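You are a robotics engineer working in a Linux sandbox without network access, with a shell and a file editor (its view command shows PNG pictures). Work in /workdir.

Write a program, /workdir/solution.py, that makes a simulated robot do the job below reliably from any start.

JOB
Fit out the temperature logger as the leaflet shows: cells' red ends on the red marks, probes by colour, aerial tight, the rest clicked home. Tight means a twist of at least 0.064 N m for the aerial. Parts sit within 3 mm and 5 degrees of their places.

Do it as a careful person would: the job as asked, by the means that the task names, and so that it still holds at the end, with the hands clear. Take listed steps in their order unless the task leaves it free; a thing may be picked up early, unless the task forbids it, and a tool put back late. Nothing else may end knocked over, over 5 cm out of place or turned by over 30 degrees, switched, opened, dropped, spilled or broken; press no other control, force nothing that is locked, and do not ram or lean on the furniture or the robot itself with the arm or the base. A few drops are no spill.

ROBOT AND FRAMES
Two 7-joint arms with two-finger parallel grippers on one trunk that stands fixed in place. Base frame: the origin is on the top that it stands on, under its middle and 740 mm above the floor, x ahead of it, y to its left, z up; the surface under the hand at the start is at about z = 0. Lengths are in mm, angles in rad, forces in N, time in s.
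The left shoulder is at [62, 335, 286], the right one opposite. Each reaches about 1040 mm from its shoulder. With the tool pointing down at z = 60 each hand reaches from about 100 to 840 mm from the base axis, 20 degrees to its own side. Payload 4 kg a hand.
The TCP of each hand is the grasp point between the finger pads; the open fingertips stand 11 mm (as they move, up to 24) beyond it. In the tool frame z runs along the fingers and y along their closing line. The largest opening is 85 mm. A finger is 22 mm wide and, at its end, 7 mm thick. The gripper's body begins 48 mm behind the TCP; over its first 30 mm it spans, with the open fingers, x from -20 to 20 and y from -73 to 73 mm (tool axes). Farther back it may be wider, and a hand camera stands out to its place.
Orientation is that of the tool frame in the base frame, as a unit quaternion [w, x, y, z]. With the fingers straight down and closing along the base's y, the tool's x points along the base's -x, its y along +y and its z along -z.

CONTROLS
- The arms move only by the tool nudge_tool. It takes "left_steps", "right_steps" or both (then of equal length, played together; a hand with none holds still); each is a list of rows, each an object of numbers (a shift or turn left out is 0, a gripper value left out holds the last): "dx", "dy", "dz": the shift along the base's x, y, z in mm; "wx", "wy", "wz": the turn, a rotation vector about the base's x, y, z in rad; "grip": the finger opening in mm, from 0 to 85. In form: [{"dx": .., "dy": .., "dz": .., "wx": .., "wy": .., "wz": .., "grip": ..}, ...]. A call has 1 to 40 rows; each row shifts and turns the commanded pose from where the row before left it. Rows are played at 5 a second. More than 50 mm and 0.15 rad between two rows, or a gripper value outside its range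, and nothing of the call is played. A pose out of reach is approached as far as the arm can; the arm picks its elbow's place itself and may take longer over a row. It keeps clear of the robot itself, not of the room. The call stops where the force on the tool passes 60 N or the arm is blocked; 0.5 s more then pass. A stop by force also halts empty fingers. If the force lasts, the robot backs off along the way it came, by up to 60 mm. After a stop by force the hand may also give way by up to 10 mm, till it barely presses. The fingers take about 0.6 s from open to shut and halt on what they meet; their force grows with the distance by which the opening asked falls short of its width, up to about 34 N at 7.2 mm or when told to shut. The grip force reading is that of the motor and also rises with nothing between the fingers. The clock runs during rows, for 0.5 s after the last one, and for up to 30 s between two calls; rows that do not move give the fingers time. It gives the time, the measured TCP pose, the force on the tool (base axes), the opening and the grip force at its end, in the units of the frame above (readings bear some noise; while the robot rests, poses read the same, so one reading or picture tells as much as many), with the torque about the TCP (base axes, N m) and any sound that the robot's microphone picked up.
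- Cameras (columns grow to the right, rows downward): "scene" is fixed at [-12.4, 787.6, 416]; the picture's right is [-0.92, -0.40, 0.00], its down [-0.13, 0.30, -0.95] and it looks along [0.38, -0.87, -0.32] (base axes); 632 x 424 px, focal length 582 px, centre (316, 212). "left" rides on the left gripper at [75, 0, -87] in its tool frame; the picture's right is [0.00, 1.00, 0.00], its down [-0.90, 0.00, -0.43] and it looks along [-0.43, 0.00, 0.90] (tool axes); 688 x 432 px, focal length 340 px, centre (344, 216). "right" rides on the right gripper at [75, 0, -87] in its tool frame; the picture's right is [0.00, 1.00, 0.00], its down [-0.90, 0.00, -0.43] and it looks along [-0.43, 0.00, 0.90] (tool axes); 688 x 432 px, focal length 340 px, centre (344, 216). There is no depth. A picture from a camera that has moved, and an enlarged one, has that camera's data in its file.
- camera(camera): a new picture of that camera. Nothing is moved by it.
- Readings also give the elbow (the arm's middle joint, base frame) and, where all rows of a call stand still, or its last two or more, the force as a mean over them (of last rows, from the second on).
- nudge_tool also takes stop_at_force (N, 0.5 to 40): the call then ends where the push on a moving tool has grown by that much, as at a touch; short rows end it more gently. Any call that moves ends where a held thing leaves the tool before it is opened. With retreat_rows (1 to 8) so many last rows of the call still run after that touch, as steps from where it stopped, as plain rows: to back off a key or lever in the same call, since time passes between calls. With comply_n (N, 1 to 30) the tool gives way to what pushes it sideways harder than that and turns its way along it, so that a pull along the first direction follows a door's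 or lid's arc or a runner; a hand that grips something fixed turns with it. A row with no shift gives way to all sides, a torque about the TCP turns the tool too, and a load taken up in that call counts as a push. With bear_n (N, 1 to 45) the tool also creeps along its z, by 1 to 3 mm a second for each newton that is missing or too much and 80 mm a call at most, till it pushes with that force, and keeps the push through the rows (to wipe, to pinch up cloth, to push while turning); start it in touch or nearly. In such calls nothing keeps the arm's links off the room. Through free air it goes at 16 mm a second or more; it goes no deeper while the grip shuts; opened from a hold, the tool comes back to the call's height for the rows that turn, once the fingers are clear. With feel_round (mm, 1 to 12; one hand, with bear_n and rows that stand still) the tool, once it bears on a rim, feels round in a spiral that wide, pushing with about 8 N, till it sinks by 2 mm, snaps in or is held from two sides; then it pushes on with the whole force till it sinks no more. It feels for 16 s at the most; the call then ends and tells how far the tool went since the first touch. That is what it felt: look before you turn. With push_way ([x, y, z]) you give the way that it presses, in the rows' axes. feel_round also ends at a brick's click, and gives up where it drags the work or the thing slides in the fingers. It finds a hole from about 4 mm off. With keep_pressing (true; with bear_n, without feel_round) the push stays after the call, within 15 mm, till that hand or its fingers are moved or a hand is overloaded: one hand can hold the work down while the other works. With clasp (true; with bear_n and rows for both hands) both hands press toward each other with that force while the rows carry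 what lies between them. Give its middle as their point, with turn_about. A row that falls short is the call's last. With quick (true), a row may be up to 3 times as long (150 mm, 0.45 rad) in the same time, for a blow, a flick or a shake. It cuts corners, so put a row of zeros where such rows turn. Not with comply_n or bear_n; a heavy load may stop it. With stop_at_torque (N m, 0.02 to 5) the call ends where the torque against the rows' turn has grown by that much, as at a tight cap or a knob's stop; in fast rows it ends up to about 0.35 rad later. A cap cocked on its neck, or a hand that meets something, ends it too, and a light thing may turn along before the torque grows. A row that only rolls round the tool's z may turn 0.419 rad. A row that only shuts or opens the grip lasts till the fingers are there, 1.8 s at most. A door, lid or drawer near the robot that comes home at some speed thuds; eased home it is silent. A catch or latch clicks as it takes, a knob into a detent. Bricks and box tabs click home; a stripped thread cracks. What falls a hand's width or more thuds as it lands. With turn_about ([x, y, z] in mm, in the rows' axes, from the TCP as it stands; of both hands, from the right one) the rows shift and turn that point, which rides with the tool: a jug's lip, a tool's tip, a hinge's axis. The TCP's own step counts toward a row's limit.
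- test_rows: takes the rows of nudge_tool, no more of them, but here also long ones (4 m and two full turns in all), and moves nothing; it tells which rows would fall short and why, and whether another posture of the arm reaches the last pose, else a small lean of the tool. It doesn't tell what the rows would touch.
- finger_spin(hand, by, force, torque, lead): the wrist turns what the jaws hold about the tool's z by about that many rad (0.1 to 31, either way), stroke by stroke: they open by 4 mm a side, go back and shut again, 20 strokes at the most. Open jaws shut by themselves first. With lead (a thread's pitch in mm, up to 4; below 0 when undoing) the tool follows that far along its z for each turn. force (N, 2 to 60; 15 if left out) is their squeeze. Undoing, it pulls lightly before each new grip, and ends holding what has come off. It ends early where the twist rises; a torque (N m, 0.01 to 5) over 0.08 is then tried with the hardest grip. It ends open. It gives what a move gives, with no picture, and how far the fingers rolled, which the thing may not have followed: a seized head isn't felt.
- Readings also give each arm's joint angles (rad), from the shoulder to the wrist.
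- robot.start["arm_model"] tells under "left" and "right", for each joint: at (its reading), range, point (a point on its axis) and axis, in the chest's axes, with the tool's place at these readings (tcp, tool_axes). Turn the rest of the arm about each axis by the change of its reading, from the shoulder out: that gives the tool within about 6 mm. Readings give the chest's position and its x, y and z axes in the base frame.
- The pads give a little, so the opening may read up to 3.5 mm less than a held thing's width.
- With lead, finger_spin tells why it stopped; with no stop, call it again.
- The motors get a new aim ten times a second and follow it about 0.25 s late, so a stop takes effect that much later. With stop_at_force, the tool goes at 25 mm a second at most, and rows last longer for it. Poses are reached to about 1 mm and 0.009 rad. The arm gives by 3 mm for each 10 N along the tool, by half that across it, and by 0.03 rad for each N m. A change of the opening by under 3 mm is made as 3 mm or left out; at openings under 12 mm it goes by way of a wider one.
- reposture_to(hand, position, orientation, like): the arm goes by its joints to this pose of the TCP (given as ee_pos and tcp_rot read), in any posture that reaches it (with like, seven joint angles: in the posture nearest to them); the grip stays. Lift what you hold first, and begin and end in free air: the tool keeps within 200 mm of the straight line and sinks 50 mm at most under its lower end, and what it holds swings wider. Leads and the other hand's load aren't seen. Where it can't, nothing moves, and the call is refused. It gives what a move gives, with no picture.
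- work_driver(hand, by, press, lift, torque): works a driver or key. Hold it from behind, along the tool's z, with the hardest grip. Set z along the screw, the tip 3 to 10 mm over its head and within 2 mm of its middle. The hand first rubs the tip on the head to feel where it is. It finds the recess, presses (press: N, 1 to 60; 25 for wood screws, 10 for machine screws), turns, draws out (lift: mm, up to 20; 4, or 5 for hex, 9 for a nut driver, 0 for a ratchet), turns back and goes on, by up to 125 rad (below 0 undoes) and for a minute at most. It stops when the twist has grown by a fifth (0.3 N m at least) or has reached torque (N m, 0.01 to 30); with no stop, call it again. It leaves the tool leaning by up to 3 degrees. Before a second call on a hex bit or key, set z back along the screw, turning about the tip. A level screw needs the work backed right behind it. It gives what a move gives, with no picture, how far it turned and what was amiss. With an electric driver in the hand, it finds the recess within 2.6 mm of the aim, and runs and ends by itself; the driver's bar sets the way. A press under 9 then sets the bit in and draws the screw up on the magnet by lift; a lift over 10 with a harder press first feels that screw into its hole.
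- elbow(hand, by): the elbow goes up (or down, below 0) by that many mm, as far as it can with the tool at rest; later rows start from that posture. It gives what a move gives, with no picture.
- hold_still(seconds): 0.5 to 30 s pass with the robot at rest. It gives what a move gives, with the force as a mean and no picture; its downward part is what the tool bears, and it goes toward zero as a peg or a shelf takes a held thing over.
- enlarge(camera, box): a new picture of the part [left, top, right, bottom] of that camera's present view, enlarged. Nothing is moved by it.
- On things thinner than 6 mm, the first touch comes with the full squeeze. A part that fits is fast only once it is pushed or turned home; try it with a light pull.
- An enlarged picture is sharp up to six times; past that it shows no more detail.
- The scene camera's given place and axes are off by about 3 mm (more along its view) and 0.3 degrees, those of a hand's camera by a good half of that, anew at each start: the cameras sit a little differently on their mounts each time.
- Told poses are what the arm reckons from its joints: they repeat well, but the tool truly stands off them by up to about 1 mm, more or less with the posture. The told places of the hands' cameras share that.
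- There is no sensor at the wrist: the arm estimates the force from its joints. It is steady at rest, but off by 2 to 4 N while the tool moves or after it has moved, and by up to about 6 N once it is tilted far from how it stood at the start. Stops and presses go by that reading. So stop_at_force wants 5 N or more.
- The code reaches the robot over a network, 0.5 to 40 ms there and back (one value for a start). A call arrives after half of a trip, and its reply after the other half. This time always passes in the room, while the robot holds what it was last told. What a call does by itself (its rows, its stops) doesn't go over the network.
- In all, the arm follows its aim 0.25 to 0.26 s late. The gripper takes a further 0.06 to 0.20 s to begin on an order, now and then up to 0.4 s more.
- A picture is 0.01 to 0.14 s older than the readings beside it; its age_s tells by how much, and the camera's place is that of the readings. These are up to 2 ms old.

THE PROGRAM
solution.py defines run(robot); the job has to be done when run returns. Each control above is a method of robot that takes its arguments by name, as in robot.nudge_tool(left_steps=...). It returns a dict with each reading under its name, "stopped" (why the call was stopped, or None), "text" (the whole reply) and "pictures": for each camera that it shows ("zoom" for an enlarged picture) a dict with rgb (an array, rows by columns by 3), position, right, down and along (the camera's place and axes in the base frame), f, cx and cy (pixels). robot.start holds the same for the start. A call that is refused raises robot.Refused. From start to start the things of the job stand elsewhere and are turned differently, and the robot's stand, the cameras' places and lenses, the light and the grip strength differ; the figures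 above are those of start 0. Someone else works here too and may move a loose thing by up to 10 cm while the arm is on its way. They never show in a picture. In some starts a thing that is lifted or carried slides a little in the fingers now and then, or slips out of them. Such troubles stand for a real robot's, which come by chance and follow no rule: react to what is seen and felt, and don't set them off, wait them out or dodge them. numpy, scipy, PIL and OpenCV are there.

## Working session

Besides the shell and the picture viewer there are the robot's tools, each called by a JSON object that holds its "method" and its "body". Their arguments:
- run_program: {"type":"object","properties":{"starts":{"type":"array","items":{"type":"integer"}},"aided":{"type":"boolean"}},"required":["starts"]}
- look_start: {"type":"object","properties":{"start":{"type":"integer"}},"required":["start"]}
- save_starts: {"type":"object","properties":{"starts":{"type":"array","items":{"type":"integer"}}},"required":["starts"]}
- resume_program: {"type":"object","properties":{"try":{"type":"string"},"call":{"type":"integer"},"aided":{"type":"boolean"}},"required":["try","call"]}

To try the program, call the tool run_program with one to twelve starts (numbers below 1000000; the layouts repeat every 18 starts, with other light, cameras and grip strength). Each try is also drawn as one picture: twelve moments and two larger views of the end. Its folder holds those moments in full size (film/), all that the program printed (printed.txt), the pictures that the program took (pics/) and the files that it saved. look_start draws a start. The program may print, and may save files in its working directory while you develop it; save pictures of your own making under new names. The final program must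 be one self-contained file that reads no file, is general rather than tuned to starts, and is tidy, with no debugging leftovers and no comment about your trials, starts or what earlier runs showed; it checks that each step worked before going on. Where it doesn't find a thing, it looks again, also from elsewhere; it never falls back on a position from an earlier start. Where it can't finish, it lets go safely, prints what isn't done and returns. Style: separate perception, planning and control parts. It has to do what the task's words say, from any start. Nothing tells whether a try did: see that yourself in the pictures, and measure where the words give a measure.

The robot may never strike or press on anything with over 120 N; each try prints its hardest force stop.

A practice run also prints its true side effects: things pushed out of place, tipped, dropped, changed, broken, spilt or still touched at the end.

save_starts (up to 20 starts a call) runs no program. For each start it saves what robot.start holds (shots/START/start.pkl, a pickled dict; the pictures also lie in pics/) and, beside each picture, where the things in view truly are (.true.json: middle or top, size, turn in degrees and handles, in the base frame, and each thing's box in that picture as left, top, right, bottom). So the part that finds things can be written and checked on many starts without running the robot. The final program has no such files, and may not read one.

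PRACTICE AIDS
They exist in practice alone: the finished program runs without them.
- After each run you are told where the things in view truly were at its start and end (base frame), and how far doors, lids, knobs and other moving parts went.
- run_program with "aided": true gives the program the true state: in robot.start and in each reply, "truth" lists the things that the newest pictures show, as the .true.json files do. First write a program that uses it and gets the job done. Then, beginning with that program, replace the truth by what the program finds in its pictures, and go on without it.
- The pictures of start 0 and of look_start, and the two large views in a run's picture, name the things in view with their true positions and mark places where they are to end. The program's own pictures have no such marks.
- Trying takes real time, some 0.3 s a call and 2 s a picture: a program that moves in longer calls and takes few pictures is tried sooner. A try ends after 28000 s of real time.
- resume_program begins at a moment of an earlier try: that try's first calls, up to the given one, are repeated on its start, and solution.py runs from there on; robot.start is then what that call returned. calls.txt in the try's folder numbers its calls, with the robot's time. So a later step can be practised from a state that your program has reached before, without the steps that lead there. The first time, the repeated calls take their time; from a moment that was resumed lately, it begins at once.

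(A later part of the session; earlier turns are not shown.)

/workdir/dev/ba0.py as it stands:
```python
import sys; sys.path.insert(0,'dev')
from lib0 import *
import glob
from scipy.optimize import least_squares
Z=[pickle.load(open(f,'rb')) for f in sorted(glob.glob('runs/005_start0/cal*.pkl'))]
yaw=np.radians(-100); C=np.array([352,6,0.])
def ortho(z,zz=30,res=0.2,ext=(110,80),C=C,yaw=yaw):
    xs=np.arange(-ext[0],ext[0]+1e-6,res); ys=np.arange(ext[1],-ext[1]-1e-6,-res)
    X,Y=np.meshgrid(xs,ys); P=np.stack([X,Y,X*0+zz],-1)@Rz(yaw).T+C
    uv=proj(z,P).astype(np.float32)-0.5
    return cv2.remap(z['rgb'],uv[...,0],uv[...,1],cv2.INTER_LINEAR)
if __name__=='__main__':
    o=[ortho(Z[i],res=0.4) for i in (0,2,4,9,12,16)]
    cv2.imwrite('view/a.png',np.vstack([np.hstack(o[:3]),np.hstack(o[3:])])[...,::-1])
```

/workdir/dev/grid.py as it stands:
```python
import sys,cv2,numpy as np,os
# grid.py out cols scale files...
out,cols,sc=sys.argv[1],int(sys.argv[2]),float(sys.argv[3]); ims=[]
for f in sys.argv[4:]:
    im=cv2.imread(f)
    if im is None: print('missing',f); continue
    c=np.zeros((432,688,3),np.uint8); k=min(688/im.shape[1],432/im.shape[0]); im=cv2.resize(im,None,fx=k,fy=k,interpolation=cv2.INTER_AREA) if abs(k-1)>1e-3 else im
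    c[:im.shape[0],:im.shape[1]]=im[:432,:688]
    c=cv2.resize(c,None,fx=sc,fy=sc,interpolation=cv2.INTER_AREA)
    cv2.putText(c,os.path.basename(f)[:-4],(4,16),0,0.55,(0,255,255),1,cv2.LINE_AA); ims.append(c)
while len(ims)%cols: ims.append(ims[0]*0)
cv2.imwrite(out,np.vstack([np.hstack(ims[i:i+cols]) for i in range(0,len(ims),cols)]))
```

```bash
cd /workdir; cat dev/e5.py; cat dev/list.py; cat dev/ba1.py; ls shots/0 shots/0/pics; cat shots/0/pics/*left*.true.json | head -80
```

```text
CASE=flat(352,6,0,math.radians(-100.07)); CASE=CASE@flat(-0.3,0.8,36.2)
def push(a,n=30,step=0.7,F=25):
    o=a.nudge([dict(dz=-1.5)]*20,stop_at_force=6); a.state('touch',o)
    z0=a.pose[2,3]
    for i in range(n):
        o=a.nudge([dict(dz=-step*2),{},{}]); a.state('push%d'%i)
        if a.get('contact_force')[2]>F: break
    o=a.nudge([dict(dz=a.get('contact_force')[2]/3.2-0.5),{}]); a.state('relax')
def run(robot):
    L=Arm0(robot,'left'); R=Arm0(robot,'right')
    Rv=frame(rot(-Z*np.pi/2)@rot(Y*(0.4445+np.pi/2))@TOOL_DOWN,(330,-230,220))
    R.go(Rv,300)
    cy=yaw_of(CASE)
    def show(name,lean=None,head=0.,z=250,w=170):
        L.go(frame(tool_rotation(head,lean if lean is not None else (0,0,0)),(330,-20,z)),200); R.snap(name,carry(L.pose,[0,0,20]),w)
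    for i,(p,yaw,bx) in enumerate((((343,308,23),-3,28.5),((263,113,13),163,-28.5))):
        yaw=math.radians(yaw); fl=0 if i==0 else 0
        T=frame(tool_rotation(yaw+np.pi),np.array(p)+Z*(23.7-7))
        L.go(shifted(T,Z*50),150,grip=40); L.line(shifted(T,Z*5)); L.settle(T); L.grip(0)
        L.line(shifted(T,Z*60))
        if i==0: show('cell_s')
        P=frame(tool_rotation(cy+np.pi),carry(CASE,[bx,-51,13+16.7]))
        L.go(shifted(P,Z*45),150); L.snap('cell_h%d'%i,carry(L.pose,[0,0,17]),90); L.snap('cell_w%d'%i,carry(L.pose,[0,0,17]),400)
        L.line(shifted(P,Z*25)); L.settle(shifted(P,Z*25)); print('goal',P[:3,3]); push(L); L.grip(36); L.line(shifted(P,Z*80)); print(tr(L.snap('cell_d%d'%i,carry(CASE,[0,-51,13]),160),'lithium cell'),carry(CASE,[bx,-51,13]))
    T=frame(tool_rotation(math.radians(-118+180)),(440,303,28+16+22.2-22))
    L.go(shifted(T,Z*50),150,grip=60); L.line(shifted(T,Z*5)); L.settle(T); L.grip(0); L.line(shifted(T,Z*60))
    show('cover_s',w=220); show('cover_u',(-1.0,0,0),0.,z=290,w=220)
    P=frame(tool_rotation(cy+np.pi),carry(CASE,[0,-51,32+0.2]))
    L.go(shifted(P,Z*50),160); L.snap('cover_h',carry(L.pose,[0,0,0]),400)
    L.line(shifted(P,Z*28)); L.settle(shifted(P,Z*28)); print('goal',P[:3,3]); push(L); L.grip(56); L.line(shifted(P,Z*80)); print(tr(L.snap('cover_d',carry(CASE,[0,-51,13]),220),'battery cover'),carry(CASE,[0,-51,16]))
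    L.go(frame(tool_rotation(0.5),(380,400,300)),200)
    R.go(frame(tool_rotation(-0.5),(380,-330,300)),300)
    L.go(frame(rot(Z*np.pi/2)@rot(Y*(0.4445+np.pi/2))@TOOL_DOWN,(330,130,220)),300)
    def show(name,lean=(0,0,0),head=0.,z=250,w=130,off=20):
        R.go(frame(tool_rotation(head,lean),(330,-100,z)),200); L.snap(name,carry(R.pose,[0,0,off]),w)
    def tool(z,y,tip,gap):
        z=unit(z); y=unit(y); return frame(np.stack([np.cross(y,z),y,z],1),np.array(tip)-z*tip_reach(gap))
    # display
    D=frame(rot(Z*math.radians(24))@rot(-X*math.radians(29)),(260,-161,12))@flat(0,0,-2)
    G=tool(-Z,X,(0,0,1.5),54); P=CASE@flat(-55,-5,0)@G; T=D@G
    if min(R.ease(T),R.ease(P))<0.1: G=tool(-Z,-X,(0,0,1.5),54); P=CASE@flat(-55,-5,0)@G; T=D@G
    print('ease',R.ease(T),R.ease(P))
    R.go(T@flat(0,0,-50),170,grip=68); R.line(T@flat(0,0,-5)); R.settle(T); R.grip(0); R.line(shifted(T,Z*60))
    show('disp_a',head=-np.pi/2,w=90); show('disp_b',(0.7,0,0),head=-np.pi/2,w=90); 
    R.go(shifted(P,Z*40),170); R.snap('disp_h',carry(R.pose,[0,0,12]),110); R.line(shifted(P,Z*16)); R.settle(shifted(P,Z*16)); print('goal',P[:3,3]); push(R); R.grip(64); R.line(shifted(P,Z*80))
    print(tr(R.snap('disp_d',carry(CASE,[-55,-5,10]),120),'display module'),carry(CASE,[-55,-5,2]))
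    # stick: frame at the body's foot, z toward the rear, y up when lying
    def lying(c,a): 
        z=np.array([math.cos(a),math.sin(a),0]); return frame(np.stack([np.cross(Z,z),Z,z],1),np.array(c)-z*10.5)
    S=lying((369,-217,16),math.radians(60))
    G=tool(-Y,X,(0,-4.5,17),19)
    S2=lying((380,-520,6),math.radians(100))
    if min(R.ease(S@G),R.ease(S2@G))<0.2: G=tool(-Y,-X,(0,-4.5,17),19)
    T=S@G; R.go(shifted(T,Z*90),190,grip=30); R.line(shifted(T,Z*5)); R.settle(T); R.grip(0); R.line(shifted(T,Z*90))
    show('stick_a',w=70)
    T=S2@G; R.go(shifted(T,Z*20),190); o=R.nudge([dict(dz=-1.5)]*20,stop_at_force=6); R.state('put',o); print(T[:3,3]); R.grip(30); R.line(shifted(T,Z*60))
    print(tr(R.snap('stick_l',S2[:3,3],120),'memory stick'))
    a=math.radians(35); G=tool([0,-math.sin(a),-math.cos(a)],X,(0,4.2,12.7),19)
    if G[1,0]<0: G=G@flat(0,0,0,np.pi)
    T=S2@G; P=CASE@flat(30,-5,0)@G; print('ease',R.ease(T),R.ease(P))
    R.go(shifted(T,Z*50),150); R.line(shifted(T,Z*5)); R.settle(T); R.grip(0); R.line(shifted(T,Z*60))
    R.go(shifted(P,Z*40),210); R.snap('stick_h',carry(R.pose,[0,0,22]),100); R.snap('stick_w',carry(R.pose,[0,0,22]),400); R.line(shifted(P,Z*18)); R.settle(shifted(P,Z*18)); print('goal',P[:3,3]); push(R); R.grip(30); R.line(P@flat(0,0,-60))
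    print(tr(R.snap('stick_d',carry(CASE,[30,-5,10]),120),'memory stick'),carry(CASE,[30,-5,10.5]))
    # aerial
    T=frame(tool_rotation(-np.pi/2),(351,-304,50.5))
    R.go(shifted(T,Z*80),200,grip=30); R.line(shifted(T,Z*5)); R.settle(T); R.grip(0); R.line(shifted(T,Z*110))
    show('aer_a',w=150,off=0); show('aer_b',(0.8,0,0),w=70,off=35)
    P=frame(tool_rotation(-np.pi/2),carry(CASE,[84,40,3+40.5]))
    R.go(shifted(P,Z*30),200); R.snap('aer_h',carry(R.pose,[0,0,5]),160); R.line(shifted(P,Z*15)); R.settle(shifted(P,Z*15)); print('goal',P[:3,3])
    o=R.nudge([dict(dz=-1.)]*20,stop_at_force=6); R.state('touch',o)
    for i in range(3):
        o=R.call('finger_spin',hand='right',by=31,force=15,torque=0.08,lead=1.0); R.state('spin',o); print(o['text'].split('time_s')[0],o['stopped'],o['text'][-300:])
        if o['stopped']: break
    R.grip(30); R.line(shifted(P,Z*100))
    print(tr(R.snap('aer_d',carry(CASE,[84,40,40]),160),'aerial'),carry(CASE,[84,40,45.5]))
    # probe
    T=frame(tool_rotation(math.radians(-96)),(407,-278,56))
    R.go(shifted(T,Z*80),200,grip=26); R.line(shifted(T,Z*5)); R.settle(T); R.grip(0); R.line(shifted(T,Z*110)); R.state('lift')
    show('probe_a',w=150,off=0); show('probe_b',w=60,off=30)
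    P=frame(tool_rotation(cy),carry(CASE,[30,40,30]))
    R.go(shifted(P,Z*40),200); R.snap('probe_h',carry(R.pose,[0,0,5]),160); R.line(shifted(P,Z*20)); R.settle(shifted(P,Z*20)); print('goal',P[:3,3]); push(R); R.grip(24); R.line(shifted(P,Z*100))
    print(tr(R.snap('probe_d',carry(CASE,[30,40,20]),160),'purple probe'),carry(CASE,[30,40,29]))
import json,pickle,sys
for s in range(18):
    t=json.load(open(f'shots/{s}/pics/000_scene.true.json'))['things']
    d=pickle.load(open(f'shots/{s}/start.pkl','rb'))
    print('---',s,d['left_ee_pos'],d['right_ee_pos'],d['chest position'],d['pictures']['scene']['position'],d['pictures']['scene']['f'],d['pictures']['left']['f'])
    for x in t: print('  ',x['name'].ljust(16),x['centre'],x['size'],x['yaw'],x['tilt'],x['foot_top_z'])
import sys; sys.path.insert(0,'dev')
from ba0 import *
nom={'r':(-86,41),'y':(-47,41),'g':(-9,41),'p':(30,41),'d':(-57,-4),'m':(30,-4),'x1':(-11,-50),'x2':(46,-50)}
res=0.2
def feats(z):
    o=ortho(z,zz=33).astype(np.float32); out={}
    valid=ortho(dict(z,rgb=np.full_like(z['rgb'],255)),zz=33)[...,0]>250
    def topx(x,y): return (x+110)/res,(80-y)/res
    for k,(x,y) in nom.items():
        u,v=topx(x,y); rx,ry={'d':(24,14),'m':(15,14),'x1':(9,10),'x2':(9,10)}.get(k,(18,17))
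        sl=np.s_[int(v-ry/res):int(v+ry/res),int(u-rx/res):int(u+rx/res)]
        w=o[sl]
        if not valid[sl].all(): continue
        if k in 'rygp':
            ch=(w.max(2)-w.min(2))/(w.max(2)+10); m=ch>0.5*(np.percentile(ch,85)+np.percentile(ch,15))
        elif k in 'dm': m=w.mean(2)<0.5*(np.percentile(w.mean(2),90)+np.percentile(w.mean(2),15))
        else: m=w[...,1]>110
        cs,_=cv2.findContours(m.astype(np.uint8),cv2.RETR_EXTERNAL,cv2.CHAIN_APPROX_NONE)
        if not cs: continue
        c=max(cs,key=cv2.contourArea); M=cv2.moments(c); a=M['m00']*res*res
        if a<10: continue
        X=(M['m10']/M['m00']+sl[1].start)*res-110; Y=80-(M['m01']/M['m00']+sl[0].start)*res
        out[k]=(X,Y,a,cv2.boundingRect(c)[2]*res,cv2.boundingRect(c)[3]*res)
    return out
F=[feats(z) for z in Z]
med={k:np.median([f[k][2:] for f in F if k in f],0) for k in nom}; print(med)
obs=[]
keys=list(nom)
for i,(z,f) in enumerate(zip(Z,F)):
    for k,v in f.items():
        if abs(v[2]/med[k][0]-1)<(0.06 if k[0]!='x' else 0.15): obs.append((i,keys.index(k),proj(z,C+Rz(yaw)@[v[0],v[1],33])))
def camc(z,d):
    Rc=np.stack([z['right'],z['down'],z['along']],1); R2=Rc@Rot.from_rotvec(d[3:]).as_matrix()
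    c=dict(z); c['position']=z['position']+Rc@d[:3]; c['right'],c['down'],c['along']=R2.T; return c
def fun(x):
    r=[]
    cams=[camc(z,x[0:6] if z['hand']=='left' else x[6:12]) for z in Z]
    for i,k,uv in obs:
        P=C+Rz(yaw)@[x[13+2*k],x[14+2*k],x[12]]
        r.append((proj(cams[i],P)-uv)*np.linalg.norm(P-Z[i]['position'])/Z[i]['f'])
    return np.concatenate(r+[x[[2,8]]*0.02,x[[5,11]]*10])
x0=np.r_[np.zeros(12),33,np.array(list(nom.values())).ravel()]
s=least_squares(fun,x0,x_scale='jac',loss='soft_l1',f_scale=0.5); x=s.x
np.set_printoptions(precision=2,suppress=True,linewidth=150)
print('left',x[:3],np.degrees(x[3:6]),'right',x[6:9],np.degrees(x[9:12]),'z',x[12]); print(x[13:].reshape(-1,2))
r=s.fun[:-4].reshape(-1,2)
for i in range(len(Z)):
    m=[j for j,o in enumerate(obs) if o[0]==i]; print(i,len(m),r[m].mean(0),r[m].std(0))
pickle.dump(x,open('dev/cal0.pkl','wb'))
shots/0:
pics
start.pkl

shots/0/pics:
000_left.json
000_left.png
000_left.true.json
000_right.json
000_right.png
000_right.true.json
000_scene.json
000_scene.png
000_scene.true.json
{"time_s": 0.0, "things": [{"name": "logger case", "centre": [352.0, 6.0, 29.0], "size": [214.0, 154.0, 57.0], "yaw": -100.0, "tilt": 0, "foot_top_z": [0.0, 57.0], "box": [133, 0, 409, 131]}, {"name": "lithium cell", "centre": [343.0, 308.0, 23.0], "size": [50.0, 26.0, 26.0], "yaw": -3.0, "tilt": 0, "foot_top_z": [10.0, 36.0], "box": [615, 0, 667, 36]}, {"name": "lithium cell", "centre": [263.0, 113.0, 13.0], "size": [50.0, 26.0, 26.0], "yaw": 163.0, "tilt": 12, "foot_top_z": [-2.0, 29.0]}, {"name": "battery cover", "centre": [440.0, 303.0, 28.0], "size": [128.0, 42.0, 32.0], "yaw": -118.0, "tilt": 4, "foot_top_z": [10.0, 45.0], "box": [528, 67, 685, 180]}, {"name": "display module", "centre": [260.0, -161.0, 12.0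], "size": [54.0, 34.0, 24.0], "yaw": 24.0, "tilt": 29, "foot_top_z": [-7.0, 30.0]}, {"name": "memory stick", "centre": [369.0, -217.0, 16.0], "size": [19.0, 12.0, 45.0], "yaw": 150.0, "tilt": 90, "foot_top_z": [10.0, 22.0], "box": [0, 21, 50, 62]}, {"name": "aerial", "centre": [351.0, -304.0, 53.0], "size": [18.0, 18.0, 85.0], "yaw": -96.0, "tilt": 0, "foot_top_z": [10.0, 95.0]}, {"name": "red probe", "centre": [411.0, -240.0, 55.0], "size": [16.0, 16.0, 86.0], "yaw": -96.0, "tilt": 0, "foot_top_z": [12.0, 98.0], "box": [0, 84, 9, 100]}, {"name": "yellow probe", "centre": [404.0, -316.0, 55.0], "size": [16.0, 16.0, 86.0], "yaw": -96.0, "tilt": 0, "foot_top_z": [12.0, 98.0]}, {"name": "green probe", "centre": [415.0, -203.0, 55.0], "size": [16.0, 16.0, 86.0], "yaw": -96.0, "tilt": 0, "foot_top_z": [12.0, 98.0], "box": [0, 87, 54, 110]}, {"name": "purple probe", "centre": [407.0, -278.0, 55.0], "size": [16.0, 16.0, 86.0], "yaw": -96.0, "tilt": 0, "foot_top_z": [12.0, 98.0]}, {"name": "logger leaflet", "centre": [587.0, -47.0, 133.0], "size": [420.0, 193.0, 265.0], "yaw": -94.0, "tilt": 0, "foot_top_z": [0.0, 265.0], "box": [0, 158, 485, 432]}, {"name": "probe board", "centre": [352.0, -254.0, 13.0], "size": [170.0, 170.0, 26.0], "yaw": -96.0, "tilt": 0, "foot_top_z": [0.0, 26.0], "box": [0, 0, 99, 126]}, {"name": "battery board", "centre": [376.0, 272.0, 7.0], "size": [160.0, 170.0, 14.0], "yaw": -93.0, "tilt": 0, "foot_top_z": [0.0, 14.0], "box": [467, 0, 687, 144]}]}
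```

```bash
cd /workdir; python dev/list.py | head -140; ls runs/003_start0 runs/009_start0 | head -150
```

```text
--- 0 [455.1, 66.5, 260.1] [415.4, -350.2, 271.6] [-0.1, -0.0, 285.8] [-12.4 787.6 416. ] 582.5 340.4
   logger case      [352.0, 6.0, 29.0] [214.0, 154.0, 57.0] -100.0 0 [0.0, 57.0]
   lithium cell     [343.0, 308.0, 23.0] [50.0, 26.0, 26.0] -3.0 0 [10.0, 36.0]
   lithium cell     [263.0, 113.0, 13.0] [50.0, 26.0, 26.0] 163.0 12 [-2.0, 29.0]
   battery cover    [440.0, 303.0, 28.0] [128.0, 42.0, 32.0] -118.0 4 [10.0, 45.0]
   display module   [260.0, -161.0, 12.0] [54.0, 34.0, 24.0] 24.0 29 [-7.0, 30.0]
   memory stick     [369.0, -217.0, 16.0] [19.0, 12.0, 45.0] 150.0 90 [10.0, 22.0]
   aerial           [351.0, -304.0, 53.0] [18.0, 18.0, 85.0] -96.0 0 [10.0, 95.0]
   red probe        [411.0, -240.0, 55.0] [16.0, 16.0, 86.0] -96.0 0 [12.0, 98.0]
   yellow probe     [404.0, -316.0, 55.0] [16.0, 16.0, 86.0] -96.0 0 [12.0, 98.0]
   green probe      [415.0, -203.0, 55.0] [16.0, 16.0, 86.0] -96.0 0 [12.0, 98.0]
   purple probe     [407.0, -278.0, 55.0] [16.0, 16.0, 86.0] -96.0 0 [12.0, 98.0]
   logger leaflet   [587.0, -47.0, 133.0] [420.0, 193.0, 265.0] -94.0 0 [0.0, 265.0]
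   probe board      [352.0, -254.0, 13.0] [170.0, 170.0, 26.0] -96.0 0 [0.0, 26.0]
   battery board    [376.0, 272.0, 7.0] [160.0, 170.0, 14.0] -93.0 0 [0.0, 14.0]
--- 1 [434.9, 148.7, 314.8] [468.3, -276.6, 282.0] [-0.1, -0.0, 286.0] [ -68.8  -44.  1084.7] 548.4 340.4
   logger case      [172.0, 111.0, 29.0] [214.0, 154.0, 57.0] 69.0 0 [0.0, 57.0]
   lithium cell     [233.0, 525.0, 13.0] [50.0, 26.0, 26.0] -180.0 56 [-5.0, 31.0]
   lithium cell     [316.0, 365.0, 23.0] [50.0, 26.0, 26.0] 4.0 80 [8.0, 38.0]
   battery cover    [337.0, 423.0, 27.0] [128.0, 42.0, 32.0] 143.0 4 [7.0, 47.0]
   display module   [235.0, -100.0, 22.0] [54.0, 34.0, 24.0] -54.0 29 [3.0, 40.0]
   memory stick     [333.0, -251.0, 6.0] [19.0, 12.0, 45.0] -113.0 90 [0.0, 12.0]
   aerial           [233.0, -191.0, 53.0] [18.0, 18.0, 85.0] -90.0 0 [10.0, 95.0]
   red probe        [287.0, -122.0, 55.0] [16.0, 16.0, 86.0] -90.0 0 [12.0, 98.0]
   yellow probe     [287.0, -198.0, 55.0] [16.0, 16.0, 86.0] -90.0 0 [12.0, 98.0]
   green probe      [287.0, -84.0, 55.0] [16.0, 16.0, 86.0] -90.0 0 [12.0, 98.0]
   purple probe     [287.0, -160.0, 55.0] [16.0, 16.0, 86.0] -90.0 0 [12.0, 98.0]
   logger leaflet   [510.0, 15.0, 133.0] [420.0, 193.0, 265.0] -92.0 0 [0.0, 265.0]
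   probe board      [229.0, -141.0, 13.0] [170.0, 170.0, 26.0] -90.0 0 [0.0, 26.0]
   battery board    [278.0, 354.0, 7.0] [160.0, 170.0, 14.0] -81.0 0 [0.0, 14.0]
--- 2 [436.3, 145.6, 324.1] [463.6, -283.4, 291.2] [-0.0, -0.0, 285.9] [-336.2 -941.3  683.5] 582.5 340.4
   logger case      [213.0, 102.0, 29.0] [214.0, 154.0, 57.0] -156.0 0 [0.0, 57.0]
   lithium cell     [237.0, 416.0, 23.0] [50.0, 26.0, 26.0] 136.0 0 [10.0, 36.0]
   lithium cell     [196.0, 283.0, 23.0] [50.0, 26.0, 26.0] -85.0 0 [10.0, 36.0]
   battery cover    [329.0, 416.0, 26.0] [128.0, 42.0, 32.0] 75.0 10 [0.0, 52.0]
   memory stick     [350.0, -185.0, 6.0] [19.0, 12.0, 45.0] -24.0 90 [0.0, 12.0]
   aerial           [241.0, -197.0, 53.0] [18.0, 18.0, 85.0] -98.0 0 [10.0, 95.0]
   red probe        [304.0, -136.0, 55.0] [16.0, 16.0, 86.0] -98.0 0 [12.0, 98.0]
   yellow probe     [293.0, -211.0, 55.0] [16.0, 16.0, 86.0] -98.0 0 [12.0, 98.0]
   green probe      [309.0, -98.0, 55.0] [16.0, 16.0, 86.0] -98.0 0 [12.0, 98.0]
   purple probe     [298.0, -173.0, 55.0] [16.0, 16.0, 86.0] -98.0 0 [12.0, 98.0]
   logger leaflet   [494.0, 194.0, 133.0] [420.0, 193.0, 265.0] -94.0 0 [0.0, 265.0]
   probe board      [244.0, -147.0, 13.0] [170.0, 170.0, 26.0] -98.0 0 [0.0, 26.0]
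   battery board    [262.0, 342.0, 7.0] [160.0, 170.0, 14.0] -79.0 0 [0.0, 14.0]
--- 3 [540.9, 54.1, 290.9] [420.6, -343.9, 337.0] [-0.1, -0.0, 286.0] [ -55.5 1028.3  624.5] 582.5 340.4
   logger case      [278.0, 12.0, 29.0] [214.0, 154.0, 57.0] 100.0 0 [0.0, 57.0]
   lithium cell     [341.0, 291.0, 23.0] [50.0, 26.0, 26.0] -12.0 0 [10.0, 36.0]
   lithium cell     [317.0, 195.0, 23.0] [50.0, 26.0, 26.0] 0.0 11 [8.0, 38.0]
   battery cover    [413.0, 241.0, 26.0] [128.0, 42.0, 32.0] -102.0 0 [10.0, 42.0]
   display module   [278.0, -184.0, 17.0] [54.0, 34.0, 24.0] 16.0 90 [0.0, 34.0]
   memory stick     [438.0, -170.0, 13.0] [19.0, 12.0, 45.0] 80.0 105 [0.0, 25.0]
   aerial           [373.0, -311.0, 53.0] [18.0, 18.0, 85.0] -78.0 0 [10.0, 95.0]
   red probe        [411.0, -232.0, 55.0] [16.0, 16.0, 86.0] -78.0 0 [12.0, 98.0]
   yellow probe     [427.0, -306.0, 55.0] [16.0, 16.0, 86.0] -78.0 0 [12.0, 98.0]
   green probe      [403.0, -195.0, 55.0] [16.0, 16.0, 86.0] -78.0 0 [12.0, 98.0]
   purple probe     [419.0, -269.0, 55.0] [16.0, 16.0, 86.0] -78.0 0 [12.0, 98.0]
   logger leaflet   [606.0, -29.0, 133.0] [420.0, 193.0, 265.0] -97.0 0 [0.0, 265.0]
   probe board      [359.0, -263.0, 13.0] [170.0, 170.0, 26.0] -78.0 0 [0.0, 26.0]
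   battery board    [368.0, 250.0, 7.0] [160.0, 170.0, 14.0] -102.0 0 [0.0, 14.0]
--- 4 [459.6, 16.2, 361.5] [428.7, -422.5, 347.1] [-0.1, 0.2, 285.8] [ 151.1 -840.2  550.3] 582.5 340.4
   logger case      [307.0, -5.0, 29.0] [214.0, 154.0, 57.0] -151.0 0 [0.0, 57.0]
   lithium cell     [334.0, 390.0, 13.0] [50.0, 26.0, 26.0] -5.0 45 [-5.0, 31.0]
   lithium cell     [334.0, 296.0, 23.0] [50.0, 26.0, 26.0] -11.0 0 [10.0, 36.0]
   battery cover    [418.0, 302.0, 28.0] [128.0, 42.0, 32.0] 90.0 4 [10.0, 45.0]
   display module   [354.0, -155.0, 17.0] [54.0, 34.0, 24.0] 175.0 90 [0.0, 34.0]
   memory stick     [280.0, -164.0, 6.0] [19.0, 12.0, 45.0] -33.0 90 [0.0, 12.0]
   aerial           [367.0, -322.0, 53.0] [18.0, 18.0, 85.0] -95.0 0 [10.0, 95.0]
   red probe        [426.0, -258.0, 55.0] [16.0, 16.0, 86.0] -95.0 0 [12.0, 98.0]
   yellow probe     [420.0, -333.0, 55.0] [16.0, 16.0, 86.0] -95.0 0 [12.0, 98.0]
   green probe      [430.0, -220.0, 55.0] [16.0, 16.0, 86.0] -95.0 0 [12.0, 98.0]
   purple probe     [423.0, -296.0, 55.0] [16.0, 16.0, 86.0] -95.0 0 [12.0, 98.0]
   logger leaflet   [595.0, 3.0, 133.0] [420.0, 193.0, 265.0] -85.0 0 [0.0, 265.0]
   probe board      [367.0, -272.0, 13.0] [170.0, 170.0, 26.0] -95.0 0 [0.0, 26.0]
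--- 5 [459.6, 20.3, 361.5] [483.4, -391.0, 271.1] [0.1, -0.1, 285.9] [  66.1 -869.6  333.8] 582.5 340.4
   logger case      [302.0, 64.0, 29.0] [214.0, 154.0, 57.0] 96.0 0 [0.0, 57.0]
   lithium cell     [269.0, 347.0, 23.0] [50.0, 26.0, 26.0] 21.0 0 [10.0, 36.0]
   lithium cell     [312.0, 244.0, 23.0] [50.0, 26.0, 26.0] 159.0 0 [10.0, 36.0]
   battery cover    [367.0, 317.0, 28.0] [128.0, 42.0, 32.0] 94.0 4 [10.0, 45.0]
   display module   [225.0, -187.0, 22.0] [54.0, 34.0, 24.0] -84.0 0 [10.0, 34.0]
   memory stick     [316.0, -219.0, 16.0] [19.0, 12.0, 45.0] 57.0 90 [10.0, 22.0]
   aerial           [303.0, -262.0, 53.0] [18.0, 18.0, 85.0] -87.0 0 [10.0, 95.0]
   red probe        [353.0, -190.0, 55.0] [16.0, 16.0, 86.0] -87.0 0 [12.0, 98.0]
   yellow probe     [358.0, -266.0, 55.0] [16.0, 16.0, 86.0] -87.0 0 [12.0, 98.0]
   green probe      [351.0, -152.0, 55.0] [16.0, 16.0, 86.0] -87.0 0 [12.0, 98.0]
   purple probe     [356.0, -228.0, 55.0] [16.0, 16.0, 86.0] -87.0 0 [12.0, 98.0]
   logger leaflet   [524.0, -25.0, 133.0] [420.0, 193.0, 265.0] -87.0 0 [0.0, 265.0]
   probe board      [297.0, -212.0, 13.0] [170.0, 170.0, 26.0] -87.0 0 [0.0, 26.0]
--- 6 [427.7, 169.6, 318.0] [466.7, -277.6, 282.6] [-0.1, -0.0, 285.9] [-172.5 1238.9  404. ] 582.5 340.4
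   logger case      [366.0, 88.0, 29.0] [214.0, 154.0, 57.0] -72.0 0 [0.0, 57.0]
   lithium cell     [323.0, 399.0, 23.0] [50.0, 26.0, 26.0] -2.0 0 [10.0, 36.0]
   lithium cell     [281.0, 319.0, 23.0] [50.0, 26.0, 26.0] -65.0 0 [10.0, 36.0]
   battery cover    [456.0, 417.0, 21.0] [128.0, 42.0, 32.0] 124.0 15 [0.0, 41.0]
   display module   [355.0, -109.0, 22.0] [54.0, 34.0, 24.0] -114.0 29 [3.0, 40.0]
   memory stick     [259.0, -106.0, 6.0] [19.0, 12.0, 45.0] 159.0 90 [0.0, 12.0]
   aerial           [349.0, -208.0, 53.0] [18.0, 18.0, 85.0] -98.0 0 [10.0, 95.0]
   red probe        [413.0, -147.0, 55.0] [16.0, 16.0, 86.0] -98.0 0 [12.0, 98.0]
   yellow probe     [402.0, -223.0, 55.0] [16.0, 16.0, 86.0] -98.0 0 [12.0, 98.0]
   green probe      [418.0, -110.0, 55.0] [16.0, 16.0, 86.0] -98.0 0 [12.0, 98.0]
   purple probe     [407.0, -185.0, 55.0] [16.0, 16.0, 86.0] -98.0 0 [12.0, 98.0]
   logger leaflet   [586.0, 80.0, 133.0] [420.0, 193.0, 265.0] -90.0 0 [0.0, 265.0]
   probe board      [353.0, -158.0, 13.0] [170.0, 170.0, 26.0] -98.0 0 [0.0, 26.0]
   battery board    [357.0, 362.0, 7.0] [160.0, 170.0, 14.0] -92.0 0 [0.0, 14.0]
--- 7 [459.4, 1.3, 361.7] [408.0, -409.2, 355.6] [-0.0, -0.1, 286.0] [  3.7 862.5 339.6] 582.5 340.4
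   logger case      [336.0, -35.0, 29.0] [214.0, 154.0, 57.0] 58.0 0 [0.0, 57.0]
   lithium cell     [342.0, 395.0, 13.0] [50.0, 26.0, 26.0] -177.0 123 [-5.0, 31.0]
   lithium cell     [302.0, 180.0, 23.0] [50.0, 26.0, 26.0] -90.0 0 [10.0, 36.0]
   battery cover    [454.0, 272.0, 21.0] [128.0, 42.0, 32.0] -75.0 15 [0.0, 42.0]
   display module   [362.0, -310.0, 22.0] [54.0, 34.0, 24.0] -110.0 0 [10.0, 34.0]
   memory stick     [348.0, -229.0, 13.0] [19.0, 12.0, 45.0] -155.0 105 [0.0, 25.0]
   aerial           [365.0, -376.0, 53.0] [18.0, 18.0, 85.0] -87.0 0 [10.0, 95.0]
   red probe        [415.0, -304.0, 55.0] [16.0, 16.0, 86.0] -87.0 0 [12.0, 98.0]
   yellow probe     [419.0, -380.0, 55.0] [16.0, 16.0, 86.0] -87.0 0 [12.0, 98.0]
   green probe      [413.0, -266.0, 55.0] [16.0, 16.0, 86.0] -87.0 0 [12.0, 98.0]
   purple probe     [417.0, -342.0, 55.0] [16.0, 16.0, 86.0] -87.0 0 [12.0, 98.0]
   logger leaflet   [588.0, -46.0, 133.0] [420.0, 193.0, 265.0] -89.0 0 [0.0, 265.0]
   probe board      [358.0, -326.0, 13.0] [170.0, 170.0, 26.0] -87.0 0 [0.0, 26.0]
   battery board    [364.0, 203.0, 7.0] [160.0, 170.0, 14.0] -89.0 0 [0.0, 14.0]
--- 8 [451.2, 90.0, 264.3] [469.1, -274.7, 323.0] [0.1, 0.0, 285.8] [-18.7 804.6 452.8] 582.5 340.4
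   logger case      [338.0, 96.0, 29.0] [214.0, 154.0, 57.0] -158.0 0 [0.0, 57.0]
   lithium cell     [367.0, 357.0, 23.0] [50.0, 26.0, 26.0] 69.0 0 [10.0, 36.0]
   lithium cell     [261.0, 256.0, 13.0] [50.0, 26.0, 26.0] 131.0 86 [-1.0, 27.0]
   battery cover    [451.0, 297.0, 23.0] [128.0, 42.0, 32.0] 89.0 12 [0.0, 47.0]
   display module   [278.0, -134.0, 22.0] [54.0, 34.0, 24.0] -149.0 29 [3.0, 40.0]
   memory stick     [395.0, -263.0, 6.0] [19.0, 12.0, 45.0] 59.0 90 [0.0, 12.0]
   aerial           [362.0, -205.0, 53.0] [18.0, 18.0, 85.0] -90.0 0 [10.0, 95.0]
   red probe        [416.0, -136.0, 55.0] [16.0, 16.0, 86.0] -90.0 0 [12.0, 98.0]
   yellow probe     [416.0, -212.0, 55.0] [16.0, 16.0, 86.0] -90.0 0 [12.0, 98.0]
   green probe      [416.0, -98.0, 55.0] [16.0, 16.0, 86.0] -90.0 0 [12.0, 98.0]
   purple probe     [416.0, -174.0, 55.0] [16.0, 16.0, 86.0] -90.0 0 [12.0, 98.0]
   logger leaflet   [613.0, 68.0, 133.0] [420.0, 193.0, 265.0] -96.0 0 [0.0, 265.0]
   probe board      [358.0, -155.0, 13.0] [170.0, 170.0, 26.0] -90.0 0 [0.0, 26.0]
   battery board    [370.0, 351.0, 7.0] [160.0, 170.0, 14.0] -92.0 0 [0.0, 14.0]
--- 9 [456.9, 50.3, 258.5] [436.2, -406.4, 352.0] [0.0, 0.2, 285.7] [  -75.  -1180.9   519.3] 582.5 340.4
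   logger case      [299.0, 4.0, 29.0] [214.0, 154.0, 57.0] 162.0 0 [0.0, 57.0]
   lithium cell     [317.0, 276.0, 23.0] [50.0, 26.0, 26.0] -5.0 0 [10.0, 36.0]
   lithium cell     [267.0, 214.0, 23.0] [50.0, 26.0, 26.0] -67.0 0 [10.0, 36.0]
   battery cover    [392.0, 280.0, 26.0] [128.0, 42.0, 32.0] -108.0 0 [10.0, 42.0]
   display module   [255.0, -238.0, 17.0] [54.0, 34.0, 24.0] -90.0 90 [0.0, 34.0]
   memory stick     [452.0, -241.0, 6.0] [19.0, 12.0, 45.0] -4.0 90 [0.0, 12.0]
   aerial           [361.0, -319.0, 53.0] [18.0, 18.0, 85.0] -89.0 0 [10.0, 95.0]
runs/003_start0:
aerial.pkl
aerial.png
bay_obl.pkl
bay_obl.png
bay_obl2.pkl
bay_obl2.png
bay_top.pkl
bay_top.png
bboard.pkl
bboard.png
calls.txt
case_top.pkl
case_top.png
cell1.pkl
cell1.png
cover1.pkl
cover1.png
cover2.pkl
cover2.png
disp1.pkl
disp1.png
disp2.pkl
disp2.png
disp3.pkl
disp3.png
disp_slot.pkl
disp_slot.png
film
film.png
mem_slot.pkl
mem_slot.png
pboard.pkl
pboard.png
pics
printed.txt
probes.pkl
probes.png
ring.pkl
ring.png
solution.py
stick1.pkl
stick1.png
stick2.pkl
stick2.png
stud.pkl
stud.png

runs/009_start0:
aer_a.pkl
aer_a.png
aer_b.pkl
aer_b.png
aer_d.pkl
aer_d.png
aer_h.pkl
aer_h.png
calls.txt
cell_d0.pkl
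cell_d0.png
cell_d1.pkl
cell_d1.png
cell_h0.pkl
cell_h0.png
cell_h1.pkl
cell_h1.png
cell_s.pkl
cell_s.png
cell_w0.pkl
cell_w0.png
cell_w1.pkl
cell_w1.png
cover_d.pkl
cover_d.png
cover_h.pkl
cover_h.png
cover_s.pkl
cover_s.png
cover_u.pkl
cover_u.png
disp_a.pkl
disp_a.png
disp_b.pkl
disp_b.png
disp_d.pkl
disp_d.png
disp_h.pkl
disp_h.png
film
film.png
pics
printed.txt
probe_a.pkl
probe_a.png
probe_b.pkl
probe_b.png
probe_d.pkl
probe_d.png
probe_h.pkl
probe_h.png
solution.py
stick_a.pkl
stick_a.png
stick_d.pkl
stick_d.png
stick_h.pkl
stick_h.png
stick_l.pkl
stick_l.png
stick_w.pkl
stick_w.png
```

View /workdir/start0/pics/000_scene.png

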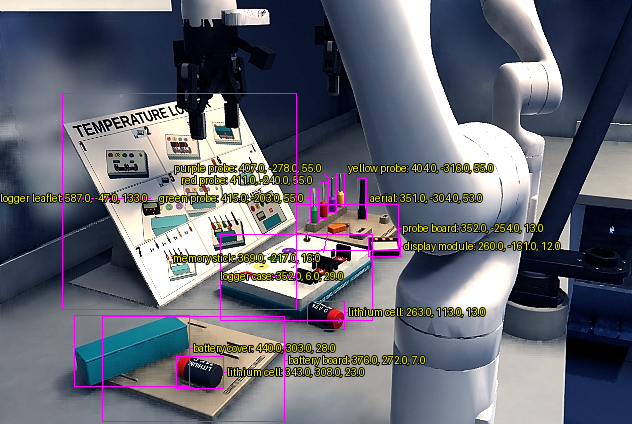

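```bash
cd /workdir; R=runs/003_start0; python dev/grid.py view/g1.png 3 0.75 $R/case_top.png $R/bay_obl.png $R/bboard.png $R/pboard.png $R/disp1.png $R/disp2.png $R/disp3.png $R/stick1.png $R/stick2.png $R/aerial.png $R/probes.png $R/cell1.png; R=runs/009_start0; python dev/grid.py view/g2.png 3 0.75 $R/cell_h0.png $R/cell_w0.png $R/cell_d1.png $R/cover_h.png $R/cover_d.png $R/disp_h.png $R/disp_d.png $R/stick_w.png $R/aer_h.png $R/aer_d.png $R/probe_h.png $R/aer_a.png
```

```text
(no output)
```

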